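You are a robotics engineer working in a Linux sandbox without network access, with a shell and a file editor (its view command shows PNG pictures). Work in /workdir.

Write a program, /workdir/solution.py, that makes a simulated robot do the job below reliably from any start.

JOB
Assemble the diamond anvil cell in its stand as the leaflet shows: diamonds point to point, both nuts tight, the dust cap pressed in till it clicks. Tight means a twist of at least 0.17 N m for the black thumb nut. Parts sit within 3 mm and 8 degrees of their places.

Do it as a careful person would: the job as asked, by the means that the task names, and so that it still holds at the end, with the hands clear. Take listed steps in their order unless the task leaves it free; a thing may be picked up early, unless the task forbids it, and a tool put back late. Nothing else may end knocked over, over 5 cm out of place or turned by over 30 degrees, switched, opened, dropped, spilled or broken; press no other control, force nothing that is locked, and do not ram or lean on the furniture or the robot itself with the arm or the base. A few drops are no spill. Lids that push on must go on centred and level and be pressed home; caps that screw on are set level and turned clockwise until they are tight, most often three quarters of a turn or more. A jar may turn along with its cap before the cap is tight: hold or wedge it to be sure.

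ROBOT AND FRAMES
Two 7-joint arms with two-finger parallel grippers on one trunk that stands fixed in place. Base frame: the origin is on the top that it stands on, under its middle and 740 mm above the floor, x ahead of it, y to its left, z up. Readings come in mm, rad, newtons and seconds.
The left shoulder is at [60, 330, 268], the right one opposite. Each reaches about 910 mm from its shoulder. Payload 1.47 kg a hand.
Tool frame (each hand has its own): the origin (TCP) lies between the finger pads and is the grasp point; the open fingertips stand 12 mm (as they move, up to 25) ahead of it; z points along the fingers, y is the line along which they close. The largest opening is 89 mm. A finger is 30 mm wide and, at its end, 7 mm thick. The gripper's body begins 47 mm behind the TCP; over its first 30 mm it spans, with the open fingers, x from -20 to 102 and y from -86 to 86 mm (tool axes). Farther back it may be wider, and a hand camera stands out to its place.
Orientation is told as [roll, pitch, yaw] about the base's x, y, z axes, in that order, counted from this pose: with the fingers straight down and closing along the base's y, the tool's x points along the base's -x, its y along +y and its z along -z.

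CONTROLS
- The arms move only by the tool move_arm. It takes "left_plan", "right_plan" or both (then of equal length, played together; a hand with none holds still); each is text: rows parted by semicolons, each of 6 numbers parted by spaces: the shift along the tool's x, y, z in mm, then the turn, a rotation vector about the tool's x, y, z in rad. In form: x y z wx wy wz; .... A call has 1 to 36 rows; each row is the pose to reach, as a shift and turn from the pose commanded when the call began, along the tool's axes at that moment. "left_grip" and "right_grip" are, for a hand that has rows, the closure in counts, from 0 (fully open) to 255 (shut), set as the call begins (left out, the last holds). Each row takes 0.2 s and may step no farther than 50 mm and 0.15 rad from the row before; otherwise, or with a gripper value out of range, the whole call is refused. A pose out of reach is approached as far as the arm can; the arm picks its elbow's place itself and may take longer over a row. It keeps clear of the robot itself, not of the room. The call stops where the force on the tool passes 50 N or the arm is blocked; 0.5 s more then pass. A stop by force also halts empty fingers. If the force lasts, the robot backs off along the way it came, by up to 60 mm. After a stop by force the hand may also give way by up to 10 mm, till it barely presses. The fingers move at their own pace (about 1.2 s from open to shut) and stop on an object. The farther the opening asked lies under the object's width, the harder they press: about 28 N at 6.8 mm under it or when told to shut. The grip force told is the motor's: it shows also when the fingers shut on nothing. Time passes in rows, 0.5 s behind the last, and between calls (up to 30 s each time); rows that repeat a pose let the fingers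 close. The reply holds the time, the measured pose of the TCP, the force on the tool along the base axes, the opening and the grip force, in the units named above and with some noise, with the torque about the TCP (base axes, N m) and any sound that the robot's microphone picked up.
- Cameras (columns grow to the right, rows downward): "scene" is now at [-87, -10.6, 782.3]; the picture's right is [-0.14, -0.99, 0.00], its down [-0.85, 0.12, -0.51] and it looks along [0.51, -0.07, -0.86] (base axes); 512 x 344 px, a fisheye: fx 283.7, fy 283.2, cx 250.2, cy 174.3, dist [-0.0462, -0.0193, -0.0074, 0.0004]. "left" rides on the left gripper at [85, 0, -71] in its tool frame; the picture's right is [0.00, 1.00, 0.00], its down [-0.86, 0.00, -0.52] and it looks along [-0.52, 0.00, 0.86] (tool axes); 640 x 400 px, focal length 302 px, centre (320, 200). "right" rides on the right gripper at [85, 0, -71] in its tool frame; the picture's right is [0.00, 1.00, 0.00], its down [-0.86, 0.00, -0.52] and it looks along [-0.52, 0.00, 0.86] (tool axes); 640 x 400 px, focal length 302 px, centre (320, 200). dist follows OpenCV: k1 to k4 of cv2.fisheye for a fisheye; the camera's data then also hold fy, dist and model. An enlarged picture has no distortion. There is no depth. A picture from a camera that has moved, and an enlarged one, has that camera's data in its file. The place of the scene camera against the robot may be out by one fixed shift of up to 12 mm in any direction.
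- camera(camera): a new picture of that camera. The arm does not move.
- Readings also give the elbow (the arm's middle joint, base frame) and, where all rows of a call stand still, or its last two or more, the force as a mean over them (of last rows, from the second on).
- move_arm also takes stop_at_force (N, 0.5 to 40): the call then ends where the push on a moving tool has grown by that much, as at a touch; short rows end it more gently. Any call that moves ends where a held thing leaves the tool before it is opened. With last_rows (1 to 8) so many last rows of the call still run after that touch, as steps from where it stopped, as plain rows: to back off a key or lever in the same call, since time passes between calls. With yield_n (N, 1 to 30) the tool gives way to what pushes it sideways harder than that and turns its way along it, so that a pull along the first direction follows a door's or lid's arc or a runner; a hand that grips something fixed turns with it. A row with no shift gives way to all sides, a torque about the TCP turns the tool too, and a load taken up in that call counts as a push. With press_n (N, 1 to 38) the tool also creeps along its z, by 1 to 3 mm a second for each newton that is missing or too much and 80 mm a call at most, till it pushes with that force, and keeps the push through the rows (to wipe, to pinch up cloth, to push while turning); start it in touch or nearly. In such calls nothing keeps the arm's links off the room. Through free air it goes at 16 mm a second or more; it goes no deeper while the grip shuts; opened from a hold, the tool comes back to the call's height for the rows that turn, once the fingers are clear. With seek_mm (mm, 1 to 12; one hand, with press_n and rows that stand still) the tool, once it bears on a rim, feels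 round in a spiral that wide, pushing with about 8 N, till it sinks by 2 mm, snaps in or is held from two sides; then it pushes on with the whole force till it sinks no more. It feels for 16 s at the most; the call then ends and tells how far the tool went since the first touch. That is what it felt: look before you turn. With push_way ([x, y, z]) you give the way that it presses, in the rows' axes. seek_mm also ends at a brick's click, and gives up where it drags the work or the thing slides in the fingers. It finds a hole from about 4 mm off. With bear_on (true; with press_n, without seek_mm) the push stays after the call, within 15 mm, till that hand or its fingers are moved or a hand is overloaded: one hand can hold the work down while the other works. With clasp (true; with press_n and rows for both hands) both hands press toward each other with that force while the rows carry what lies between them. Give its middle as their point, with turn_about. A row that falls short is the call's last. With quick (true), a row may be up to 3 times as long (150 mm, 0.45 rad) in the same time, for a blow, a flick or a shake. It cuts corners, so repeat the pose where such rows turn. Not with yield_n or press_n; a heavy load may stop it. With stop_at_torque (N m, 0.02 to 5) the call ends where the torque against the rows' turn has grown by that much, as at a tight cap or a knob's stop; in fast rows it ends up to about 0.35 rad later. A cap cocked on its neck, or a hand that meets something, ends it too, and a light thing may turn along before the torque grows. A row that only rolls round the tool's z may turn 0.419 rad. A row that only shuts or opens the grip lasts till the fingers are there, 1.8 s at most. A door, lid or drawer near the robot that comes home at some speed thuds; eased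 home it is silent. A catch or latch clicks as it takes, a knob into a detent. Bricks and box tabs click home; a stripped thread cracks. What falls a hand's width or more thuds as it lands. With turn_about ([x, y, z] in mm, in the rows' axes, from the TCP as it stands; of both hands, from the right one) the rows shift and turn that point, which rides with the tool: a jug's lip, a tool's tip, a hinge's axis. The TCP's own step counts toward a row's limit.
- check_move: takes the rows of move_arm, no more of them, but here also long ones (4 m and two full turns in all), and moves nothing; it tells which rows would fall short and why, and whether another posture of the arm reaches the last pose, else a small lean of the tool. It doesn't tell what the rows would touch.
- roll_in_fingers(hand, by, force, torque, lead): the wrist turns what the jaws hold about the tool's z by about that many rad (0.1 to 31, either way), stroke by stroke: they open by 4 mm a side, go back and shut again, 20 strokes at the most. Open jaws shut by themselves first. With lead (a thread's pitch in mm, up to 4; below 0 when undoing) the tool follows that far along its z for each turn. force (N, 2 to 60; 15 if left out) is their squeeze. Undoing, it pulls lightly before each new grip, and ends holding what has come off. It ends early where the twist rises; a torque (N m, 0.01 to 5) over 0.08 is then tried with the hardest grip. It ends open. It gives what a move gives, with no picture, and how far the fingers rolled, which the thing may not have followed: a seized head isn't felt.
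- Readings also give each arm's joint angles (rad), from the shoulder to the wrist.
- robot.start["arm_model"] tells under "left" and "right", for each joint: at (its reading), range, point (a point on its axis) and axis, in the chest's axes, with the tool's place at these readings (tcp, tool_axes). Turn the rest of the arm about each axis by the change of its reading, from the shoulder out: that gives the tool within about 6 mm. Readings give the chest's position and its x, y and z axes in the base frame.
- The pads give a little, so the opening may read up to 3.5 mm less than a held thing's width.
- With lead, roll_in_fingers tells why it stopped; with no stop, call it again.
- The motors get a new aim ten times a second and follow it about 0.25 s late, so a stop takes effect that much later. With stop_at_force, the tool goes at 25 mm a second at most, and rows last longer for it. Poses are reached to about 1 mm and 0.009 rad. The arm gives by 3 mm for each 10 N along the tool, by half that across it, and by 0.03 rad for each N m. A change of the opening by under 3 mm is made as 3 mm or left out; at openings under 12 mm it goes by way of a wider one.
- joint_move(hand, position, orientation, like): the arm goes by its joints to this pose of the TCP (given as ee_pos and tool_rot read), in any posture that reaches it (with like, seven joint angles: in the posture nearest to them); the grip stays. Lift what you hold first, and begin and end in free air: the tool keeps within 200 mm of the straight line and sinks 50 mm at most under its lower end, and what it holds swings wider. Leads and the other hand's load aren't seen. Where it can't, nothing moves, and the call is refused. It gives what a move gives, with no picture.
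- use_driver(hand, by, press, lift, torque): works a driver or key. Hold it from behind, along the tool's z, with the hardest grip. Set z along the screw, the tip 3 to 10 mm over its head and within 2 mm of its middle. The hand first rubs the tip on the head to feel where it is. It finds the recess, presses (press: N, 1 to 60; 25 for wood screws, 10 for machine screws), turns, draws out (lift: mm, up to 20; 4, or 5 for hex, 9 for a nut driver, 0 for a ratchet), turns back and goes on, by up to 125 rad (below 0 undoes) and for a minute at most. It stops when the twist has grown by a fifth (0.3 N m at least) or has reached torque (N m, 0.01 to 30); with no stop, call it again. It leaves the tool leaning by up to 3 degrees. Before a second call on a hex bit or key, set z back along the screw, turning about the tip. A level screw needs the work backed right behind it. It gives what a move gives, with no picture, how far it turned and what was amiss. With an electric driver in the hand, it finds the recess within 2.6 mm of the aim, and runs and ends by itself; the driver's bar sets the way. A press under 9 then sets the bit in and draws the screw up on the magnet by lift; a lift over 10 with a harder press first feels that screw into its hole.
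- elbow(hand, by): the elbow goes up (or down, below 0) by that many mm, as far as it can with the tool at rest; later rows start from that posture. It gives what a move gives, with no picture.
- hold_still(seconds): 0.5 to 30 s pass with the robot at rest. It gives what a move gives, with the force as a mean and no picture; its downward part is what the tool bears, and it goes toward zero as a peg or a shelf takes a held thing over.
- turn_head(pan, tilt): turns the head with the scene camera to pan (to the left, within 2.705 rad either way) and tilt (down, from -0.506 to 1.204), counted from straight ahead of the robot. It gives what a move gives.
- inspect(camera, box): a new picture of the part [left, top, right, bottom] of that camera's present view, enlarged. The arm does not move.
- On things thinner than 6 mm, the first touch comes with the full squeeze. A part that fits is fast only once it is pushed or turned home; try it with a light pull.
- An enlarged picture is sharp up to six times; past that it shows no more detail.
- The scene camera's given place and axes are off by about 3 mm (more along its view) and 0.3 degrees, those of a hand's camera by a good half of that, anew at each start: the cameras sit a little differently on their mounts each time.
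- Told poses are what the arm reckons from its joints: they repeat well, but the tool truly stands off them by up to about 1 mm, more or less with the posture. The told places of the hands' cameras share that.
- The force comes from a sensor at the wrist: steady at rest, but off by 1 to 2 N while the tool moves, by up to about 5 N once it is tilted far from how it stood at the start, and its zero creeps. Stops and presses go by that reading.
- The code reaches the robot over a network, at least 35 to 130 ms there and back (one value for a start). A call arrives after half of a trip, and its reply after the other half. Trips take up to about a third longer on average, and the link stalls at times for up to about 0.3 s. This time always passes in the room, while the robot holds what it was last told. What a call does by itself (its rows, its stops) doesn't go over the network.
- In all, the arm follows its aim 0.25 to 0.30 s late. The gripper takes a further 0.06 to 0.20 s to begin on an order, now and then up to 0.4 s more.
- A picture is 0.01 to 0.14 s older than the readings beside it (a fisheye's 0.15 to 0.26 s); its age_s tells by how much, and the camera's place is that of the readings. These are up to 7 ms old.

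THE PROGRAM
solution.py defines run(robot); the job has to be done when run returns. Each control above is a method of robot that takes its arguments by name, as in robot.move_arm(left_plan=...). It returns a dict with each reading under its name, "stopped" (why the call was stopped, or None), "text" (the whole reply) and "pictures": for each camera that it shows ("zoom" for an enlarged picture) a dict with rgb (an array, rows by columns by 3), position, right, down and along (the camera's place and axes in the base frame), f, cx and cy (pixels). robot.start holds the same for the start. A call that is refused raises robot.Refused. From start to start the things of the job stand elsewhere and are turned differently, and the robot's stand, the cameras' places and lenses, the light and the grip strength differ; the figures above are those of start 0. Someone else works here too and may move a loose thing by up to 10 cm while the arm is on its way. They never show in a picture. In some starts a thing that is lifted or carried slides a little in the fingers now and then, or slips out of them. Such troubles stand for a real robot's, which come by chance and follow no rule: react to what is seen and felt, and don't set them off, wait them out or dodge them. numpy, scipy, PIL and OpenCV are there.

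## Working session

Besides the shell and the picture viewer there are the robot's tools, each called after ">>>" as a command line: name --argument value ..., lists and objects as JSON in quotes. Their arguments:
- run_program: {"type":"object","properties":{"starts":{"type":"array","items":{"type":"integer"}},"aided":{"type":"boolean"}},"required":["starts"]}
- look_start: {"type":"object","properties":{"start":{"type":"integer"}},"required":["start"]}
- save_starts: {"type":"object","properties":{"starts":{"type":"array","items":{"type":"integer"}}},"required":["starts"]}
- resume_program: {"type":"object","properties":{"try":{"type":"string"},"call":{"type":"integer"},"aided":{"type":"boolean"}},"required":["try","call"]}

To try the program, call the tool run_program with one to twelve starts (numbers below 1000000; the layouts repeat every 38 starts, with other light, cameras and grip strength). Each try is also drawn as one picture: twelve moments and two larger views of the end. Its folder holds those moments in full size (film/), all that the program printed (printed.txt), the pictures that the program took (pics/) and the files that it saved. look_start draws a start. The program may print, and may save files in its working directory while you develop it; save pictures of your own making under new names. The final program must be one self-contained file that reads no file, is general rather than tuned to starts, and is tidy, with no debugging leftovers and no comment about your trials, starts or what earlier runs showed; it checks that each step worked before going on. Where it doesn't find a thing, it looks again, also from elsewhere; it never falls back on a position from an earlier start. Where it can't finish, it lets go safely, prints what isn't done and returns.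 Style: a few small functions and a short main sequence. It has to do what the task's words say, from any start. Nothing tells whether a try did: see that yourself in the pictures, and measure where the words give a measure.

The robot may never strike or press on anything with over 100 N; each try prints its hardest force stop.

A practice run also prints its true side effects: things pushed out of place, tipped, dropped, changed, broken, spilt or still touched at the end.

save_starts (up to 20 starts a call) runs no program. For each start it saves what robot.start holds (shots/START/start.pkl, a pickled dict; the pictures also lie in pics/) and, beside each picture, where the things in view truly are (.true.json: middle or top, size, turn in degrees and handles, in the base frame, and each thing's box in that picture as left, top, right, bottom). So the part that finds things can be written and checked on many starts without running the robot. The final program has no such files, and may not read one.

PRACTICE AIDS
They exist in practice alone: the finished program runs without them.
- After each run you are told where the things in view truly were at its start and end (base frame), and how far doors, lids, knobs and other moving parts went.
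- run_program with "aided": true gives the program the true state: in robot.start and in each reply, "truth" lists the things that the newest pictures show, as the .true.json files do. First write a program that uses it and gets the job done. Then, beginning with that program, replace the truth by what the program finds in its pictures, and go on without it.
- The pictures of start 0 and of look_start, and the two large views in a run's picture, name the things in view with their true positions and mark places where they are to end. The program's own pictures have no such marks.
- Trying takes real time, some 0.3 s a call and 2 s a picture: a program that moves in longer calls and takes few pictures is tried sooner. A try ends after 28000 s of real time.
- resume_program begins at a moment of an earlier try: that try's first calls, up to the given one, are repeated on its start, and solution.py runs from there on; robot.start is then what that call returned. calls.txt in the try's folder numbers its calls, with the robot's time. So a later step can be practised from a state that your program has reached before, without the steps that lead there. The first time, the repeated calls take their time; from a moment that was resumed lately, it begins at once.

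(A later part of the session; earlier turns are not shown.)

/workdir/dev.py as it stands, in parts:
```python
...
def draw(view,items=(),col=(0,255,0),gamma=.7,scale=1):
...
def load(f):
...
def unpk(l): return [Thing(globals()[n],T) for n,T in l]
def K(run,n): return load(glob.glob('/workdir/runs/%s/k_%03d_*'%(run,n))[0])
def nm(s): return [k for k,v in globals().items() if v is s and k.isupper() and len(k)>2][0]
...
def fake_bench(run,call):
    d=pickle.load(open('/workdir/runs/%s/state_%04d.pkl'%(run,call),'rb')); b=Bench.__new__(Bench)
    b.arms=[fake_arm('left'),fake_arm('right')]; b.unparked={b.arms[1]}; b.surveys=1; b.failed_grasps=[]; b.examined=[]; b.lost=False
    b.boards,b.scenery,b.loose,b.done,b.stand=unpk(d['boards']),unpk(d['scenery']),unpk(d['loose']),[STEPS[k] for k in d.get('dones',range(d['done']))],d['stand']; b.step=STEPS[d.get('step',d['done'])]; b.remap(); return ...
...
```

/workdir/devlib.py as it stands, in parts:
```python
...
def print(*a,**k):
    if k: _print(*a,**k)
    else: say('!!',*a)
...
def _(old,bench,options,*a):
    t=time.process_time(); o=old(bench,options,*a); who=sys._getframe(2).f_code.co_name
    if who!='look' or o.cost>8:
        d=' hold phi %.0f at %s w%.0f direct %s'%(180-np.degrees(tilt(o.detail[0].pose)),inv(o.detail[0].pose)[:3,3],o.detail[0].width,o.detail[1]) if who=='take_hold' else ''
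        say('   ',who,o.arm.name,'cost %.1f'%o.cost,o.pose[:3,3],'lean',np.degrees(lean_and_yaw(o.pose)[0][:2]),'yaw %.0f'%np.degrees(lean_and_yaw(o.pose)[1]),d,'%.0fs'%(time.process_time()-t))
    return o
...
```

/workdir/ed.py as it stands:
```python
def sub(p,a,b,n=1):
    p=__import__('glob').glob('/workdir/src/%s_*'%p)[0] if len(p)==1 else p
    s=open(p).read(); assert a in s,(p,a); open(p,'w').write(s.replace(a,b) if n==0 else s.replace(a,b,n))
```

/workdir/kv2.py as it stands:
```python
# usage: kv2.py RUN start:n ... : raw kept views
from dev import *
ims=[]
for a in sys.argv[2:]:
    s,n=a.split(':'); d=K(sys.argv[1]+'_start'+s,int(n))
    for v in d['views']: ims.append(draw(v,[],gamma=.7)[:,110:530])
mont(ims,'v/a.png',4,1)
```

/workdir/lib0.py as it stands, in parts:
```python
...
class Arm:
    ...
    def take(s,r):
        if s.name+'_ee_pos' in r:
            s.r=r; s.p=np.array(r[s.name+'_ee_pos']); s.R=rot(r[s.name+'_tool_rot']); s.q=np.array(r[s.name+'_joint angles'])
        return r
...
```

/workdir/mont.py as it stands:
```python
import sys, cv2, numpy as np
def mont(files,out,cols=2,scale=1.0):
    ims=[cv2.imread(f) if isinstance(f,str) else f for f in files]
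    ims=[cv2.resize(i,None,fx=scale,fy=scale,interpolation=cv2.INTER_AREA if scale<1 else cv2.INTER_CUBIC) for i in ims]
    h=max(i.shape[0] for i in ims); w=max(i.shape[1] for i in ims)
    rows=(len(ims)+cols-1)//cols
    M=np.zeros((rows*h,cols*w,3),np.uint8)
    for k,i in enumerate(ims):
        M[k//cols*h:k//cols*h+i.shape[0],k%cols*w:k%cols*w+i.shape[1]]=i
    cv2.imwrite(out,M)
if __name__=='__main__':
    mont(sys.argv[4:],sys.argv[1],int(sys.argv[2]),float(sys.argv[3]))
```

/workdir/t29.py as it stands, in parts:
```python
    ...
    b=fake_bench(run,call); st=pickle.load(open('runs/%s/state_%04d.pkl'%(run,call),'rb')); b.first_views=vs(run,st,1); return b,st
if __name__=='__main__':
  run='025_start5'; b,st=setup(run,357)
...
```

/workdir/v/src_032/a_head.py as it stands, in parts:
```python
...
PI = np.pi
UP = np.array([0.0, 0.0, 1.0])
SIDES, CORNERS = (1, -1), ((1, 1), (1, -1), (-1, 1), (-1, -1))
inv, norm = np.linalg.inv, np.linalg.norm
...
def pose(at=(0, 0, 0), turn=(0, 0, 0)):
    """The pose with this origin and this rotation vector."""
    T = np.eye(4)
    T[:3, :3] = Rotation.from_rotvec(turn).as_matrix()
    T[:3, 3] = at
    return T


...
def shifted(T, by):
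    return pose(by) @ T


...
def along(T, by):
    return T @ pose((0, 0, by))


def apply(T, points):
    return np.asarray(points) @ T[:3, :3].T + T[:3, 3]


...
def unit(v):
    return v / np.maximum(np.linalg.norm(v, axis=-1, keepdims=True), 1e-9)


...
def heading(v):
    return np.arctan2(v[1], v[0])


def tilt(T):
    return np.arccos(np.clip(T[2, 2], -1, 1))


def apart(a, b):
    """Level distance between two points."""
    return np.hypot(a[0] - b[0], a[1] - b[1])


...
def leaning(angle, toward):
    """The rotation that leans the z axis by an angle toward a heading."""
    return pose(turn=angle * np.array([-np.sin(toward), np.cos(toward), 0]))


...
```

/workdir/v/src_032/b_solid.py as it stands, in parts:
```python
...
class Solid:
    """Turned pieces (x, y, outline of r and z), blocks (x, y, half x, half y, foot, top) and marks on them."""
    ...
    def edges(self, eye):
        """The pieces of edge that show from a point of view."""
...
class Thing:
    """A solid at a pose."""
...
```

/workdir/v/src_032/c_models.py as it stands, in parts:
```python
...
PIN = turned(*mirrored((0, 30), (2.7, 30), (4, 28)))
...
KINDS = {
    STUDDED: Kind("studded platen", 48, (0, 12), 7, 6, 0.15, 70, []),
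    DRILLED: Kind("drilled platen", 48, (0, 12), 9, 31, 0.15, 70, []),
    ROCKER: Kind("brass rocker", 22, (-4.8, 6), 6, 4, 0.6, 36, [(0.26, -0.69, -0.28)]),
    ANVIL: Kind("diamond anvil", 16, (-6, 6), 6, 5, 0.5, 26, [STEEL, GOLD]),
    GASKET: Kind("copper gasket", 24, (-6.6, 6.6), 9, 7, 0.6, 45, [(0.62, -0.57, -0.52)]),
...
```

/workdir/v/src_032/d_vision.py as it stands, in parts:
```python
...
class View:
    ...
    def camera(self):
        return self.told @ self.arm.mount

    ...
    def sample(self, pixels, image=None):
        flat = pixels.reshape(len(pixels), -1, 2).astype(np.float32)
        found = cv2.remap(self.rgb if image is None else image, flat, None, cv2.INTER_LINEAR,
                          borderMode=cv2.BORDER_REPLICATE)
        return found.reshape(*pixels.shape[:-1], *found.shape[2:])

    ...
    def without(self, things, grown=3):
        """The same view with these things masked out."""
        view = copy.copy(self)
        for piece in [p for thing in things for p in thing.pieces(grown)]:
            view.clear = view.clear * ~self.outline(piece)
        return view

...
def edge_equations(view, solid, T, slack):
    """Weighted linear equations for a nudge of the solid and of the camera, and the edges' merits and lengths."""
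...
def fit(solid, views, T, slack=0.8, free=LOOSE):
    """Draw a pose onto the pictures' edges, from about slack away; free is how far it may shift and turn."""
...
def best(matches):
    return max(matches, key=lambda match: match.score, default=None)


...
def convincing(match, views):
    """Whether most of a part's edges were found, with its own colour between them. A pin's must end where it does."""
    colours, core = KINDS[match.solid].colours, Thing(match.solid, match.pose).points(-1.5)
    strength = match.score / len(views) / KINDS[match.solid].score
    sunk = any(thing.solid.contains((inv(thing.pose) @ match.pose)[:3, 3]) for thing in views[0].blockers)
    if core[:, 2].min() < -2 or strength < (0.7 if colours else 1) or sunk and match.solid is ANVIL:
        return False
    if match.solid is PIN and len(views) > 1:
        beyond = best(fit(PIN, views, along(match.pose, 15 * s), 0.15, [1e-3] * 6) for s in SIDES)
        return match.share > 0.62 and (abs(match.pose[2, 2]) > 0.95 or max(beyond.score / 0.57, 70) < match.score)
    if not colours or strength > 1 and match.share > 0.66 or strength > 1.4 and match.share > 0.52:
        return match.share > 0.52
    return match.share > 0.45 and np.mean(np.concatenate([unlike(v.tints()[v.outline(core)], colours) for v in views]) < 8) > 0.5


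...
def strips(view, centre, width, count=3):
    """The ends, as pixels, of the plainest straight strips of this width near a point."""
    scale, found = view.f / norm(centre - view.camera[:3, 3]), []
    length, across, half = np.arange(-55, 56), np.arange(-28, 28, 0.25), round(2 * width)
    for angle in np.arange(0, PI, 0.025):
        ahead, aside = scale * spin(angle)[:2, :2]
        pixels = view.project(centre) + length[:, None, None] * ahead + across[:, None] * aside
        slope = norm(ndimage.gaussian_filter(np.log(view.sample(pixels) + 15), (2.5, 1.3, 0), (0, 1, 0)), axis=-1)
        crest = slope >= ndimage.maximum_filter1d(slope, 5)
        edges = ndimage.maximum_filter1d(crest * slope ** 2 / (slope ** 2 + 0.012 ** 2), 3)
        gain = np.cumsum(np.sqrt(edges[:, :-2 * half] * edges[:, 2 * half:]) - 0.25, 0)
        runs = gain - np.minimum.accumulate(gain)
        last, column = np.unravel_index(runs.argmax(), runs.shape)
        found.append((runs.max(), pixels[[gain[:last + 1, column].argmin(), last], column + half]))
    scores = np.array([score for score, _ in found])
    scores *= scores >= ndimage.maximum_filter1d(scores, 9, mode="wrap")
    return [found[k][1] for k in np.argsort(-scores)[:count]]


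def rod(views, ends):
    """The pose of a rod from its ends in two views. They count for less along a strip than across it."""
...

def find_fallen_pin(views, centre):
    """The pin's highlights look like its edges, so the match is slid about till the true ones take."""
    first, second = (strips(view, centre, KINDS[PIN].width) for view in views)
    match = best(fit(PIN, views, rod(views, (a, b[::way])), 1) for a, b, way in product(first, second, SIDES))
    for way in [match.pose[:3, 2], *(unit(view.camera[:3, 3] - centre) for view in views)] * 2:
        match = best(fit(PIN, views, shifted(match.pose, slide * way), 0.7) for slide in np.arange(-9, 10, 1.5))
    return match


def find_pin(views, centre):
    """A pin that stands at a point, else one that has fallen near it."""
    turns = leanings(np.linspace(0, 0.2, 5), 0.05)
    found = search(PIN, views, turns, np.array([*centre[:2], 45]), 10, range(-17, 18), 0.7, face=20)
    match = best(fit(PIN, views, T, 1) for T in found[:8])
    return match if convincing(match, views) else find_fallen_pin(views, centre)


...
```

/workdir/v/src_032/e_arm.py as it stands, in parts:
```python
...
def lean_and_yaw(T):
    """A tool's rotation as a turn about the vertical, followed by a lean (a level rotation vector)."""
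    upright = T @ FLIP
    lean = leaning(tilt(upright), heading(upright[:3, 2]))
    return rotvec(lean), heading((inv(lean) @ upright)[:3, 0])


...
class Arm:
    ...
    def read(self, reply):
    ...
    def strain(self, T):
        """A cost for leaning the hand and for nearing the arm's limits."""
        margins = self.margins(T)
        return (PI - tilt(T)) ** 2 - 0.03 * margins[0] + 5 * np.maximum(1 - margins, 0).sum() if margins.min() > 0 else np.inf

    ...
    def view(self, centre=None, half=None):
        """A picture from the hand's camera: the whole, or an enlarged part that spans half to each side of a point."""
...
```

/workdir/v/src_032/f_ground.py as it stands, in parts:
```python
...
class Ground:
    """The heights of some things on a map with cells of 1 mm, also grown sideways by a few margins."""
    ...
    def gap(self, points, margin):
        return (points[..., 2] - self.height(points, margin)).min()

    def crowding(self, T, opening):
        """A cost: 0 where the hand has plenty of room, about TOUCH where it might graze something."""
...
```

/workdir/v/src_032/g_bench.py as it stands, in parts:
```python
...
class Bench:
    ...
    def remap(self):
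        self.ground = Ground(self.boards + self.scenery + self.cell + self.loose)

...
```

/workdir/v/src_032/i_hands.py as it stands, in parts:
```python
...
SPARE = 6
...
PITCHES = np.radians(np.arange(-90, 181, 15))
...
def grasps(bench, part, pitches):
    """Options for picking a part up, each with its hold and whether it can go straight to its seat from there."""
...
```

View /workdir/v/a.png

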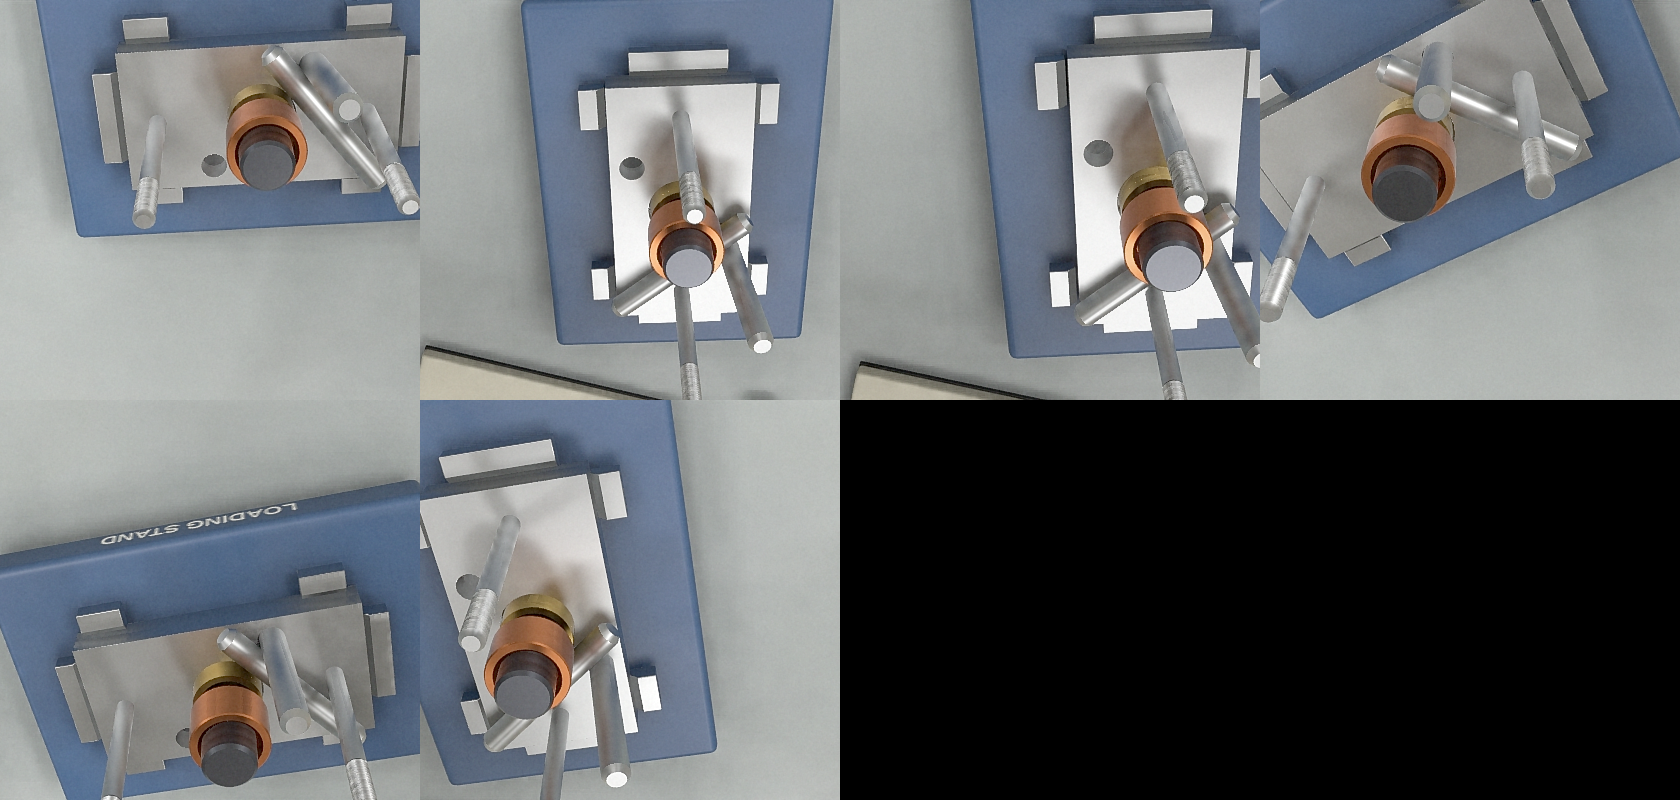

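```bash
cd /workdir && export OMP_NUM_THREADS=1 OPENBLAS_NUM_THREADS=1 && cat > t31.py <<'E'
from dev import *
import re
out=[]
for d in sorted(glob.glob('runs/02[578]_*')+glob.glob('runs/03[02]_*')):
    try: L=open(d+'/log.txt').read()
    except: continue
    for m in re.finditer(r'examine k(\d+) .*\| (PIN.*)',L):
        f=glob.glob(d+'/k_%03d_*'%int(m[1]))
        if not f: continue
        k=pickle.load(open(f[0],'rb'))
        ts=[t for t in k['truth'] if 'pin' in t['name'] and 'size' in t and t['tilt']>25 and apart(t['centre'],k['point'])<48]
        up=[t for t in k['truth'] if 'pin' in t['name'] and 'size' in t and t['tilt']<=25 and apart(t['centre'],k['point'])<12]
        out.append((f[0],ts[0] if ts else None,bool(up),k['found'] is not None))
pickle.dump(out,open('pinset.pkl','wb'))
from collections import Counter,defaultdict
G=defaultdict(list)
for f,t,up,found in out:
    if t: G[f.split('/')[1],tuple(np.round(t['centre']).astype(int).tolist()),t['tilt']].append('%s%s'%(f.split('/')[2][2:5],'+' if found else ''))
for k,v in G.items(): print(k,' '.join(v))
print(Counter((t is not None,up,found) for f,t,up,found in out)); print([t for f,t,_,_ in out if t][-1])
E
python3 t31.py
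```

```text
('028_start16', (169, -70, 4), 90) 026 042 056 057 070 077 084
('028_start2', (284, -103, 14), 70) 042 053 064 075+ 076+
('028_start2', (145, -132, 4), 90) 081+
('028_start5', (284, -208, 15), 113) 034 049 060 073 086 098
('028_start6', (317, -99, 16), 116) 026+ 027+
('028_start6', (278, -26, 52), 180) 030 032+ 033+ 036 041 043 044 045 050 054 055 056 061 063 064 071 076 077 087 088
('028_start6', (298, -128, 13), 70) 037+ 038+
('030_start16', (344, -132, 19), 57) 068+ 071+
('030_start16', (327, -147, 9), 101) 074 088 102+ 105+
('030_start16', (317, -41, 52), 180) 108+
('030_start2', (340, -37, 4), 90) 051+ 053+
('030_start7', (362, -128, 4), 90) 042 061+ 064+ 067 073+ 083 097
('030_start8', (301, -148, 4), 90) 056+ 058+
('030_start8', (168, -95, 4), 90) 059+
('032_start13', (269, -115, 35), 90) 045 046 047 052 054 055 057 058 064 065 071 072 078 079 085 086 092 093 099 100 106 107 113 114 120 121 127 128 130 131 137 138 144 145 151 152 158 159 165 166 172 173
Counter({(False, False, False): 376, (False, True, True): 209, (True, False, False): 75, (False, False, True): 53, (True, False, True): 22, (False, True, False): 7, (True, True, False): 7})
{'name': 'guide pin', 'centre': [269.0, -115.0, 35.0], 'size': [8.0, 8.0, 60.0], 'yaw': -39.0, 'tilt': 90, 'foot_top_z': [30.0, 40.0]}
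```

```bash
cd /workdir && export OMP_NUM_THREADS=1 OPENBLAS_NUM_THREADS=1 && cat > t32.py <<'E'
from dev import *
S=pickle.load(open('pinset.pkl','rb'))
names=['028_start16:26','028_start2:42','028_start5:34','028_start6:26','028_start6:37','030_start16:68','030_start16:74','030_start7:42','030_start7:67','030_start8:56']
ims=[]
for a in names:
    r,n=a.split(':'); d=K(r,int(n))
    for v in d['views']: ims.append(cv2.resize(draw(v,[],gamma=.7)[:,110:530],None,fx=.75,fy=.75,interpolation=cv2.INTER_AREA))
mont(ims,'v/a.png',5,1)
E
python3 t32.py
```

```text
(no output)
```

View /workdir/v/a.png

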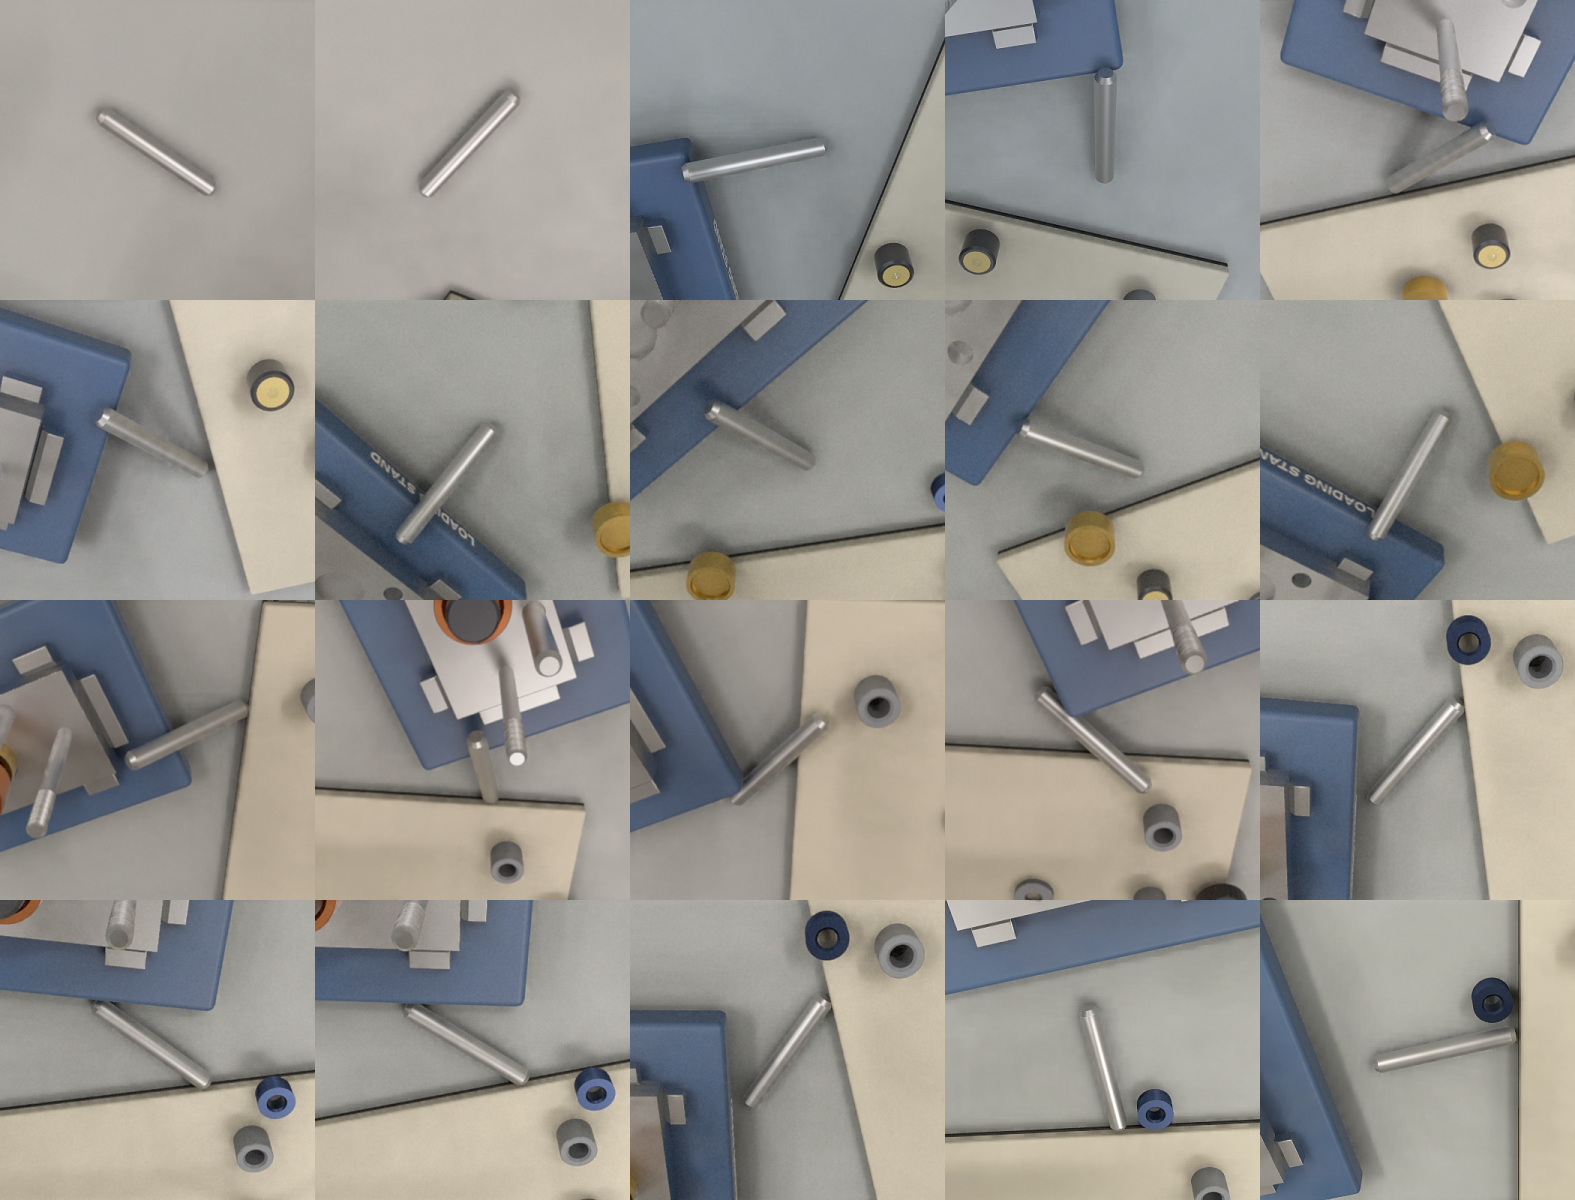

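```bash
cd /workdir && export OMP_NUM_THREADS=1 OPENBLAS_NUM_THREADS=1 && cat > t33.py <<'E'
from dev import *
from multiprocessing import Pool
S=pickle.load(open('pinset.pkl','rb'))
pos=[s for s in S if s[1] and s[1]['tilt']<170]
neg=[s for s in S if not s[1] and not s[2] and not s[3]][::int(sys.argv[1])] if int(sys.argv[1]) else []
def one(s):
    f,t,_,_=s; d=load(f); t0=time.process_time()
    m=find_pin(d['views'],d['point']); ok=convincing(m,d['views'])
    ts=[x for x in d['truth'] if 'pin' in x['name'] and 'size' in x]
    err=min([norm(m.pose[:3,3]-x['centre']) for x in ts],default=99)
    b=best(fit(PIN, d['views'], along(m.pose, 15 * s), 0.15, [1e-3] * 6) for s in SIDES)
    return f.split('/')[1][:3]+'_'+f.split('/')[1][9:]+':'+f.split('/')[2][2:5],t and apart(t['centre'],d['point']),err,m.score,m.share,b.score,ok,time.process_time()-t0
with Pool(2) as p: R=p.map(one,pos+neg,1)
o=[]
for r in R:
    if r[1] is not None or r[6] and r[2]>3: o.append('%s d%.0f e%.0f %.0f/%.2f/%.0f%s'%(r[0],r[1] or -1,*r[2:6],'' if r[6] else 'x'))
print(' | '.join(o))
print('good',sum(r[6] and r[2]<3 for r in R if r[1]),'missed',sum(not r[6] and r[2]<3 for r in R if r[1]),'false',sum(r[6] and r[2]>=3 for r in R),'of',len(pos),len(neg),'time',np.mean([r[7] for r in R]))
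E
time python3 t33.py 0
```

```text
028_16:026 d4 e2 116/0.82/42 | 028_16:042 d5 e2 124/0.85/50 | 028_16:056 d6 e2 122/0.84/46 | 028_16:057 d45 e1 129/0.84/71 | 028_16:070 d6 e2 125/0.86/48 | 028_16:077 d45 e2 117/0.87/62 | 028_16:084 d8 e2 121/0.84/49 | 028_2:042 d13 e1 124/0.89/50 | 028_2:053 d13 e2 96/0.76/32 | 028_2:064 d13 e0 101/0.78/28 | 028_2:075 d13 e0 129/0.91/53 | 028_2:076 d2 e0 126/0.91/52 | 028_2:081 d17 e4 80/0.68/37x | 028_5:034 d8 e1 85/0.73/43 | 028_5:049 d10 e1 96/0.78/42 | 028_5:060 d10 e1 102/0.80/36 | 028_5:073 d8 e1 97/0.78/38 | 028_5:086 d6 e1 101/0.80/37 | 028_5:098 d8 e1 94/0.77/40 | 028_6:026 d14 e3 93/0.75/46 | 028_6:027 d2 e1 104/0.81/50 | 028_6:037 d8 e1 97/0.75/42 | 028_6:038 d2 e1 92/0.74/46 | 030_16:068 d15 e2 93/0.80/40 | 030_16:071 d2 e13 17/0.46/5x | 030_16:074 d7 e2 66/0.66/35x | 030_16:088 d9 e13 31/0.61/19x | 030_16:102 d4 e1 71/0.69/25 | 030_16:105 d1 e1 74/0.70/21 | 030_2:051 d3 e0 144/0.93/57 | 030_2:053 d0 e0 144/0.93/57 | 030_7:042 d3 e1 112/0.81/67x | 030_7:061 d-1 e1 107/0.80/58 | 030_7:064 d1 e3 102/0.79/65x | 030_7:067 d3 e2 103/0.78/62x | 030_7:073 d1 e15 57/0.62/41x | 030_7:083 d-1 e1 124/0.88/73x | 030_7:097 d3 e2 105/0.79/65x | 030_8:056 d10 e2 79/0.68/39 | 030_8:058 d2 e2 93/0.73/53 | 030_8:059 d1 e7 75/0.66/27 | 032_13:045 d41 e26 22/0.51/3x | 032_13:046 d35 e150 17/0.44/9x | 032_13:047 d37 e23 49/0.55/27x | 032_13:052 d41 e124 13/0.65/13x | 032_13:054 d41 e44 53/0.57/50x | 032_13:055 d36 e23 19/0.59/6x | 032_13:057 d41 e23 15/0.58/2x | 032_13:058 d40 e144 45/0.54/37x | 032_13:064 d40 e20 19/0.59/2x | 032_13:065 d35 e163 15/0.52/1x | 032_13:071 d41 e47 13/0.45/-2x | 032_13:072 d37 e19 24/0.53/6x | 032_13:078 d41 e41 15/0.50/-3x | 032_13:079 d40 e75 41/0.60/48x | 032_13:085 d41 e62 5/0.39/-9x | 032_13:086 d38 e1 56/0.90/20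 | 032_13:092 d41 e33 14/0.41/-6x | 032_13:093 d35 e51 44/0.54/31x | 032_13:099 d41 e51 46/0.55/25x | 032_13:100 d37 e32 49/0.55/33x | 032_13:106 d41 e59 35/0.50/21x | 032_13:107 d36 e16 15/0.53/2x | 032_13:113 d41 e50 30/0.48/7x | 032_13:114 d37 e3 23/0.52/6x | 032_13:120 d41 e28 33/0.57/19x | 032_13:121 d36 e84 25/0.56/14x | 032_13:127 d41 e22 26/0.67/5x | 032_13:128 d38 e8 46/0.62/18x | 032_13:130 d41 e24 19/0.58/0x | 032_13:131 d41 e36 15/0.42/7x | 032_13:137 d40 e57 39/0.54/23x | 032_13:138 d37 e18 27/0.59/6x | 032_13:144 d41 e31 29/0.52/20x | 032_13:145 d37 e16 15/0.46/-11x | 032_13:151 d41 e27 19/0.51/5x | 032_13:152 d38 e25 40/0.53/17x | 032_13:158 d41 e28 37/0.60/9x | 032_13:159 d35 e33 10/0.52/0x | 032_13:165 d41 e65 29/0.48/13x | 032_13:166 d38 e8 42/0.59/23x | 032_13:172 d41 e26 17/0.60/0x | 032_13:173 d36 e171 40/0.51/19x
good 29 missed 5 false 2 of 83 0 time 4.924089358433735
real	3m28.484s
user	6m49.670s
sys	0m0.480s
```

```bash
cd /workdir && export OMP_NUM_THREADS=1 OPENBLAS_NUM_THREADS=1 && python3 - <<'E'
from ed import sub
sub('d','''    """The ends, as pixels, of the plainest straight strips of this width near a point."""
''','''    """The ends, as pixels, of the plainest straight strips of this width near a point. Known posts do not count."""
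    clear = view.without([Thing(Solid(t.solid.turned), t.pose) for t in view.blockers if t.solid.turned], 0).clear
''')
sub('d','''        gain = np.cumsum(np.sqrt(edges[:, :-2 * half] * edges[:, 2 * half:]) - 0.25, 0)
''','''        both = np.sqrt(edges[:, :-2 * half] * edges[:, 2 * half:])
        gain = np.cumsum(np.where(view.sample(pixels[:, half:-half], clear), both - 0.25, -0.03), 0)
''')
sub('d','''    match = best(fit(PIN, views, rod(views, (a, b[::way])), 1) for a, b, way in product(first, second, SIDES))
    for way in [match.pose[:3, 2], *(unit(view.camera[:3, 3] - centre) for view in views)] * 2:
        match = best(fit(PIN, views, shifted(match.pose, slide * way), 0.7) for slide in np.arange(-9, 10, 1.5))
''','''    match = best(fit(PIN, views, rod(views, (a, b[::way])), 1) for a, b, way in product(first, second, SIDES))
    sights = [unit(view.camera[:3, 3] - centre) for view in views]
    for way in (*sights, 2.3 * match.pose[:3, 2], *sights, 0.6 * match.pose[:3, 2]):
        match = best(fit(PIN, views, shifted(match.pose, slide * way), 0.7) for slide in np.arange(-9, 10, 1.5))
''')
sub('d','along(match.pose, 15 * s)','along(match.pose, 30 * s)')
sub('d','max(beyond.score / 0.57, 70) < match.score','max(2 * beyond.score, 40 / match.share) < match.score')
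sub('t33.py','15 * s','30 * s')
sub('t33.py','''t0=time.process_time()
''','''t0=time.process_time()
    if t and '032_start13' in f: d['point']=np.array(t['centre'])+(5,-4,0)
''')
sub('t33.py',"neg=[","pos=[s for i,s in enumerate(pos) if '032_start13' not in s[0] or i%2]\nneg=[")
E
time python3 t33.py 5
```

```text
028_16:026 d4 e3 106/0.78/8x | 028_16:042 d5 e2 124/0.85/7 | 028_16:056 d6 e2 122/0.84/-2 | 028_16:057 d45 e1 129/0.84/40 | 028_16:070 d6 e2 124/0.86/4 | 028_16:077 d45 e2 117/0.87/21 | 028_16:084 d8 e2 120/0.84/3 | 028_2:042 d13 e1 124/0.89/16 | 028_2:053 d13 e2 96/0.76/-0 | 028_2:064 d13 e0 100/0.78/-4 | 028_2:075 d13 e0 129/0.91/20 | 028_2:076 d2 e0 128/0.92/17 | 028_2:081 d17 e6 80/0.69/16x | 028_5:034 d8 e1 84/0.72/21 | 028_5:049 d10 e1 96/0.78/16 | 028_5:060 d10 e1 102/0.80/19 | 028_5:073 d8 e1 97/0.78/14 | 028_5:086 d6 e1 101/0.80/26 | 028_5:098 d8 e1 94/0.77/19 | 028_6:026 d14 e3 93/0.75/9 | 028_6:027 d2 e1 96/0.76/10 | 028_6:037 d8 e1 97/0.75/27 | 028_6:038 d2 e1 93/0.74/28 | 030_16:068 d15 e2 92/0.79/10 | 030_16:071 d2 e2 87/0.76/12 | 030_16:074 d7 e2 69/0.67/0 | 030_16:088 d9 e2 73/0.71/-1 | 030_16:102 d4 e53 65/0.93/50x | 030_16:105 d1 e5 52/0.60/-7x | 030_2:051 d3 e0 143/0.93/16 | 030_2:053 d0 e3 113/0.81/20x | 030_7:042 d3 e2 97/0.76/44 | 030_7:061 d-1 e1 107/0.80/37 | 030_7:064 d1 e3 100/0.78/37 | 030_7:067 d3 e3 95/0.76/43 | 030_7:073 d1 e15 58/0.62/27x | 030_7:083 d-1 e1 108/0.81/44 | 030_7:097 d3 e1 102/0.78/35 | 030_8:056 d10 e2 78/0.68/15 | 030_8:058 d2 e2 88/0.71/26 | 030_8:059 d1 e7 75/0.66/-8 | 032_13:045 d6 e0 75/0.85/20 | 032_13:047 d6 e2 48/0.66/-6x | 032_13:054 d6 e4 40/0.75/7x | 032_13:057 d6 e0 75/0.85/13 | 032_13:064 d6 e0 89/0.88/22 | 032_13:071 d6 e0 94/0.89/13 | 032_13:078 d6 e1 66/0.77/9 | 032_13:085 d6 e0 72/0.84/19 | 032_13:092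 d6 e1 74/0.87/19 | 032_13:099 d6 e1 72/0.87/9 | 032_13:106 d6 e13 57/0.67/8x | 032_13:113 d6 e1 58/0.69/13 | 032_13:120 d6 e2 44/0.63/11x | 032_13:127 d6 e0 79/0.88/21 | 032_13:130 d6 e5 52/0.67/6x | 032_13:137 d6 e4 53/0.68/3x | 032_13:144 d6 e16 34/0.69/10x | 032_13:151 d6 e0 97/0.91/25 | 032_13:158 d6 e1 93/0.91/23 | 032_13:165 d6 e0 79/0.89/13 | 032_13:172 d6 e1 76/0.90/18 | 030_2:064 d-1 e159 86/0.71/34
good 44 missed 3 false 4 of 62 76 time 4.30309810712319
real	5m2.794s
user	9m55.287s
sys	0m0.687s
```

```bash
cd /workdir && export OMP_NUM_THREADS=1 OPENBLAS_NUM_THREADS=1 && cat > t32.py <<'E'
from dev import *
ims=[]
for a in sys.argv[1:]:
    r,n=a.split(':'); d=K(r.replace('_','_start'),int(n)); m=find_pin(d['views'],d['point'])
    t=min([x for x in d['truth'] if 'pin' in x['name'] and 'size' in x],key=lambda x:norm(m.pose[:3,3]-x['centre']))
    print(a,m.pose[:3,3]-t['centre'],m.pose[:3,2],t['tilt'],'%.0f %.2f'%(m.score,m.share),np.degrees(np.arccos(np.prod([unit(v.camera[:3,3]-d['point']) for v in d['views']],0).sum())))
    for v in d['views']: ims.append(draw(v,[(PIN,m.pose)],gamma=.7)[30:370,140:500])
mont(ims,'v/a.png',4,1)
E
python3 t32.py 030_8:59 030_2:53 030_7:73 030_2:64
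```

```text
030_8:59 [2.59 3.8  4.95] [ 0.5  -0.86 -0.01] 90 75 0.66 40.16178188675624
030_2:53 [-0.78 -1.63 -2.54] [-0.92 -0.4   0.01] 90 113 0.81 40.96043304228954
030_7:73 [ -3.12  -4.8  -13.53] [ 0.65 -0.76 -0.04] 90 58 0.62 40.05244413263919
030_2:64 [-10.52 152.55 -42.39] [0.07 1.   0.01] 0 86 0.71 40.33648268690843
```

View /workdir/v/a.png

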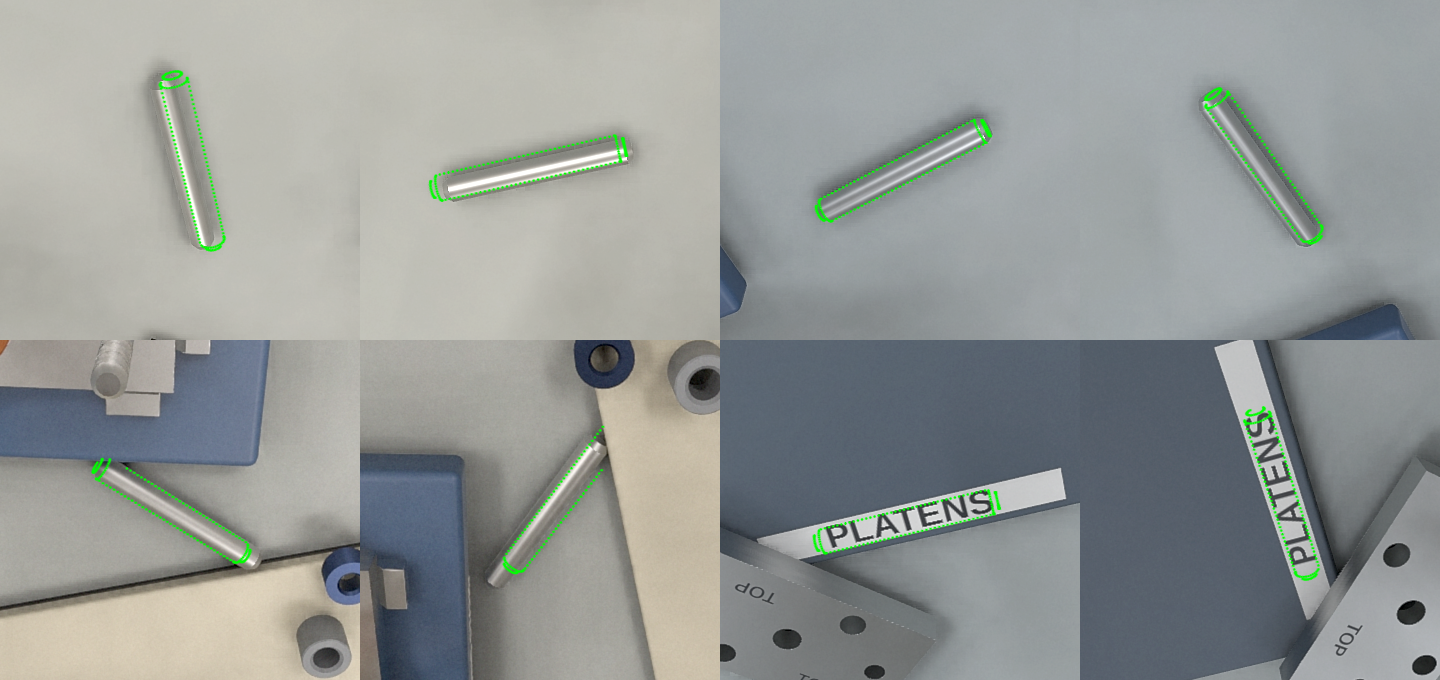

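```bash
cd /workdir && export OMP_NUM_THREADS=1 OPENBLAS_NUM_THREADS=1 && python3 - <<'E'
s=open('src/d_vision.py').read()
i=s.index('def find_fallen_pin'); j=s.index('def find_pin(')
s=s[:i]+'''def find_fallen_pin(views, centre):
    """The pin's highlights look like its edges, so the match is slid about till it fits and rests on the ground."""
    def resting(T, slack):
        match = fit(PIN, views, T, slack)
        aloft = ground.gap(apply(match.pose, np.outer(range(-28, 29, 2), UP)), 0) - 4.3
        return match._replace(score=match.score - 12 * np.clip(abs(aloft) - 1, 0, 3))

    ground, sights = Ground(views[0].blockers), [unit(view.camera[:3, 3] - centre) for view in views]
    first, second = (strips(view, centre, KINDS[PIN].width) for view in views)
    match = best(resting(rod(views, (a, b[::way])), 1) for a, b, way in product(first, second, SIDES))
    for way in (*sights, 2.3 * match.pose[:3, 2], UP, *sights, 0.6 * match.pose[:3, 2], *sights):
        match = best([match, *(resting(shifted(match.pose, slide * way), 0.7) for slide in np.arange(-9, 10, 1.5))])
    return match


'''+s[j:]
open('src/d_vision.py','w').write(s)
from ed import sub
sub('t33.py',"if r[1] is not None or r[6] and r[2]>3:","if r[1] is not None and not (r[6] and r[2]<2.4) or r[6] and r[2]>3:")
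E
time python3 t33.py 5
```

```text
028_2:081 d17 e14 57/0.59/9x | 028_6:026 d14 e3 87/0.75/7 | 028_6:037 d8 e11 39/0.52/28x | 030_16:088 d9 e2 74/0.71/-1 | 030_16:102 d4 e53 28/0.93/49x | 030_7:042 d3 e9 83/0.74/52x | 030_7:064 d1 e3 98/0.78/39 | 030_7:067 d3 e4 92/0.74/37 | 030_7:073 d1 e25 27/0.53/9x | 030_7:083 d-1 e4 100/0.76/42 | 030_7:097 d3 e25 11/0.44/0x | 030_8:059 d1 e3 66/0.62/-22 | 032_13:045 d6 e2 44/0.60/1x | 032_13:047 d6 e14 13/0.43/1x | 032_13:054 d6 e3 35/0.58/-7x | 032_13:064 d6 e3 52/0.67/0x | 032_13:078 d6 e4 51/0.67/5x | 032_13:085 d6 e3 40/0.61/3x | 032_13:113 d6 e5 42/0.61/9x | 032_13:120 d6 e3 52/0.64/5x | 032_13:130 d6 e3 44/0.65/14x | 032_13:137 d6 e3 49/0.67/0x | 032_13:144 d6 e16 -0/0.70/11x
good 42 missed 4 false 2 of 62 76 time 5.608624952724637
real	6m33.665s
user	12m54.615s
sys	0m1.483s
```

```bash
cd /workdir && export OMP_NUM_THREADS=1 OPENBLAS_NUM_THREADS=1 && python3 - <<'E'
s=open('src/d_vision.py').read()
i=s.index('def find_fallen_pin'); j=s.index('def find_pin(')
s=s[:i]+'''def find_fallen_pin(views, centre):
    """The pin's highlights look like its edges, so rough matches are slid about on the ground till the true ones take."""
    def aloft(T):
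        return ground.gap(apply(T, np.outer(range(-28, 29, 2), UP)), 0) - 4.2

    def plainness(T):
        return sum((merit - 0.35) @ lengths for _, merit, lengths in (edge_equations(view, PIN, T, 0.4) for view in views))

    def slid(T):
        aside = unit(np.cross(T[:3, 2], UP))
        poses = [shifted(along(T, a), b * aside) for a, b in product(range(-18, 19, 2), np.arange(-7, 7.1, 0.7))]
        return sorted((shifted(T, -aloft(T) * UP) for T in poses), key=plainness)[-5:]

    ground = Ground(views[0].blockers)
    first, second = (strips(view, centre, KINDS[PIN].width) for view in views)
    rough = [fit(PIN, views, rod(views, (a, b[::way])), 1) for a, b, way in product(first, second, SIDES)]
    guesses = [m.pose for m in sorted(rough, key=lambda m: 2 * abs(aloft(m.pose)) - m.score)[:2]]
    guesses += [pose(T[:3, 3]) @ leaning(PI / 2, heading(T[:3, 2])) for T in guesses]
    matches = [fit(PIN, views, T, 0.6) for guess in guesses for T in slid(guess)]
    return best(m._replace(score=m.score - 12 * max(0, abs(aloft(m.pose)) - 1.2)) for m in matches)


'''+s[j:]
open('src/d_vision.py','w').write(s)
E
time python3 t33.py 0
```

```text
028_2:081 d17 e9 72/0.65/3 | 028_6:026 d14 e3 88/0.75/8 | 028_6:027 d2 e7 65/0.64/16 | 030_16:071 d2 e6 39/0.55/6x | 030_16:074 d7 e11 44/0.55/22x | 030_16:102 d4 e2 59/0.63/-4x | 030_16:105 d1 e3 61/0.65/-3x | 030_7:042 d3 e4 87/0.71/28 | 030_7:064 d1 e3 99/0.78/39 | 030_7:067 d3 e5 71/0.64/30 | 030_7:083 d-1 e5 82/0.69/41 | 030_7:097 d3 e3 85/0.72/36 | 032_13:047 d6 e35 15/0.43/5x | 032_13:054 d6 e4 55/0.68/7x
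good 50 missed 2 false 5 of 62 0 time 9.972844821564514
real	5m17.211s
user	10m18.795s
sys	0m0.734s
```

```bash
cd /workdir && export OMP_NUM_THREADS=1 OPENBLAS_NUM_THREADS=1 && sed -i 's/np.outer(range(-28, 29, 2), UP)/np.outer(range(-26, 27, 2), UP)/' src/d_vision.py && cat > t34.py <<'E'
from dev import *
def state(run,n):
    L=open('runs/%s/log.txt'%run).read(); i=L.index('k%d '%n); return int(re.findall(r' call (\d+)',L[:i])[-1])
def report(run,n,point=None):
    b=fake_bench(run,state(run,n)); d=K(run,n); b.loose=[p for p in b.loose if norm(p.at-d['point'])>3]; b.remap()
    part=unpk([d['found']])[0] if point is None else Thing(PIN,find_pin(d['views'],np.array(point,float)).pose)
    O=sorted(grasps(b,part,PITCHES),key=lambda o:o.cost); print(run,n,nm(part.solid),part.at,part.pose[:3,2],len(O))
    for direct in (1,0):
        for o in [o for o in O if o.detail[1]==direct][:1]:
            h=o.detail[0]; print('  direct',direct,'cost %.0f crowd %.0f strain %.1f'%(o.cost,b.ground.crowding(o.pose,h.width+SPARE),o.arm.strain(o.pose)),o.pose[:3,3],'lean',np.degrees(lean_and_yaw(o.pose)[0][:2]).round(),'phi %.0f'%(180-np.degrees(tilt(h.pose))),inv(h.pose)[:3,3])
    if O: print('  least crowd',min(b.ground.crowding(o.pose,o.detail[0].width+SPARE) for o in O))
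    return b,part,O
if __name__=='__main__':
    report('030_start7',64); report('030_start16',71); report('030_start16',105); report('032_start13',64,(269,-115,35)); report('030_start3',88); report('030_start8',58); report('030_start2',53)
E
python3 t34.py
```

```text
030_start7 64 PIN [ 362.53 -127.17    4.43] [ 0.66 -0.75 -0.  ] 1470
  direct 1 cost 39 crowd 33 strain 0.6 [ 383.68 -151.16   26.14] lean [34. 30.] phi 45 [ 7.26  0.   37.96]
  direct 0 cost 58 crowd 30 strain -0.1 [ 379.13 -136.53   27.81] lean [-10.  11.] phi 90 [-18.    0.   24.2]
  least crowd 24.63563019074318
030_start16 71 PIN [ 344.52 -130.49   18.84] [-0.14  0.83  0.54] 3116
  direct 1 cost 9 crowd 0 strain -0.1 [ 343.02 -121.41   52.56] lean [3. 0.] phi 60 [10.92  0.   33.2 ]
  direct 0 cost 27 crowd 0 strain 0.3 [ 343.43 -123.89   50.82] lean [32.  5.] phi 90 [-23.    0.   23.2]
  least crowd 0.0
030_start16 105 PIN [ 327.75 -146.08    9.45] [ 0.73 -0.65  0.18] 2344
  direct 1 cost 8 crowd 0 strain 1.9 [ 352.02 -167.67   37.8 ] lean [33. 37.] phi 30 [-0.5   0.   43.12]
  direct 0 cost 28 crowd 0 strain -0.2 [ 336.99 -154.31   36.2 ] lean [3. 3.] phi 75 [-10.22   0.    27.65]
  least crowd 0.0
032_start13 64 PIN [ 269.21 -115.05   34.84] [-0.64 -0.77  0.01] 1708
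  direct 1 cost 39 crowd 18 strain 0.1 [ 239.84 -142.56   53.51] lean [ 15. -30.] phi 60 [-24.92   0.    36.7 ]
  direct 0 cost 29 crowd 1 strain -0.2 [ 269.21 -115.05   57.04] lean [0. 0.] phi 90 [ 0.  -0.  22.2]
  least crowd 0.0
030_start3 88 CAP [ 346.93 -105.63    9.12] [0.51 0.55 0.66] 254
  direct 1 cost 58 crowd 33 strain 0.2 [339.96 -97.46  34.78] lean [ -4. -37.] phi 75 [11.7   0.   25.22]
  direct 0 cost 61 crowd 33 strain 0.7 [ 330.62 -105.9    26.27] lean [  5. -49.] phi 90 [-2.8  0.  23.5]
  least crowd 31.49986883645064
030_start8 58 PIN [ 300.4  -148.94    2.96] [ 0.07 -1.    0.02] 2352
  direct 1 cost 46 crowd 32 strain 0.2 [ 302.71 -180.12   27.28] lean [30.  2.] phi 60 [14.92  0.   36.7 ]
  direct 0 cost 29 crowd 0 strain 1.3 [ 299.08 -130.99   27.16] lean [-0. -0.] phi 90 [18.   0.  24.2]
  least crowd 0.0
030_start2 53 PIN [339.82 -36.91   4.18] [-0.92 -0.4   0.01] 3982
  direct 1 cost 22 crowd 2 strain 4.2 [365.3  -25.78  30.51] lean [-12.  27.] phi 60 [10.92  0.   36.7 ]
  direct 0 cost 27 crowd 0 strain -0.1 [318.74 -46.12  27.38] lean [0. 0.] phi 90 [23.   0.  23.2]
  least crowd 0.0
```

```bash
cd /workdir && export OMP_NUM_THREADS=1 OPENBLAS_NUM_THREADS=1 && python3 kv2.py 030 16:115 16:139 && python3 - <<'E'
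from dev import *
d=K('030_start16',139)
for t in d['truth']:
    if 'size' in t and apart(t['centre'],(339,-50))<90: print(t['name'],t['centre'],t['tilt'])
E
grep -c seek runs/032*/log.txt | tr '\n' ' '; ./ev 032_start3 'step 6 PIN' 22 | tail -15
```

```text
blue loading stand [339.0, -50.0, 13.0] 0
brass rocker [339.0, -49.0, 33.0] 0
diamond anvil [341.0, -53.0, 46.0] 75
studded platen [339.0, -50.0, 57.0] 0
diamond anvil [349.0, -69.0, 51.0] 110
copper gasket ring [346.0, -62.0, 48.0] 70
guide pin [318.0, -40.0, 52.0] 180
guide pin [365.0, -61.0, 52.0] 11
runs/032_start10/log.txt:0 runs/032_start12/log.txt:0 runs/032_start13/log.txt:0 runs/032_start14/log.txt:2 runs/032_start15/log.txt:1 runs/032_start16/log.txt:3 runs/032_start17/log.txt:0 runs/032_start3/log.txt:0 runs/032_start4/log.txt:0 runs/032_start6/log.txt:0 runs/032_start7/log.txt:0 runs/032_start9/log.txt:0  insert right cost -0.2 [364.6 -23.9 95.4] lean [-0.2 0.2] yaw -133 0s
 #325 {'sf': 4} [364.9, -23.2, 95.2]  w 7.4 {'touch'}
== step 6 PIN call 327
 ex k42 [365. -23.5 51.8] -> None
!! guide pin: it is not in sight
-- survey PIN call 333
look round k43
 ex k44 [364.6 -25.1 56. ] -> PIN [364.4 -24.2 52.5] t0 h0 err [ 0.4 -0.2 0.5] true t0
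== step 6 PIN call 354
 ex k45 [364.4 -24.2 52.5] -> PIN [364.2 -24.1 52.6] t0 h1 err [ 0.2 -0.1 0.6] true t0
== step 7 DRILLED call 360
 ex k46 [189. 114.7 7.7] -> DRILLED [188.9 114.6 7.5] t9 h-173 err [ 0. -0.5 -0.6] true t9
 take_hold left cost 1.5 [185.1 114.2 32.5] lean [ 1. -8.7] yaw 151 hold phi 0 at [ 0. 0. 25.3] w48 direct True 0s
 #371 {'sf': 5} [184.6, 114.4, 32.0]  w 53.8 
 insert left cost -0.2 [352.5 -4.7 89.9] lean [0. 0.1] yaw 77 0s
```

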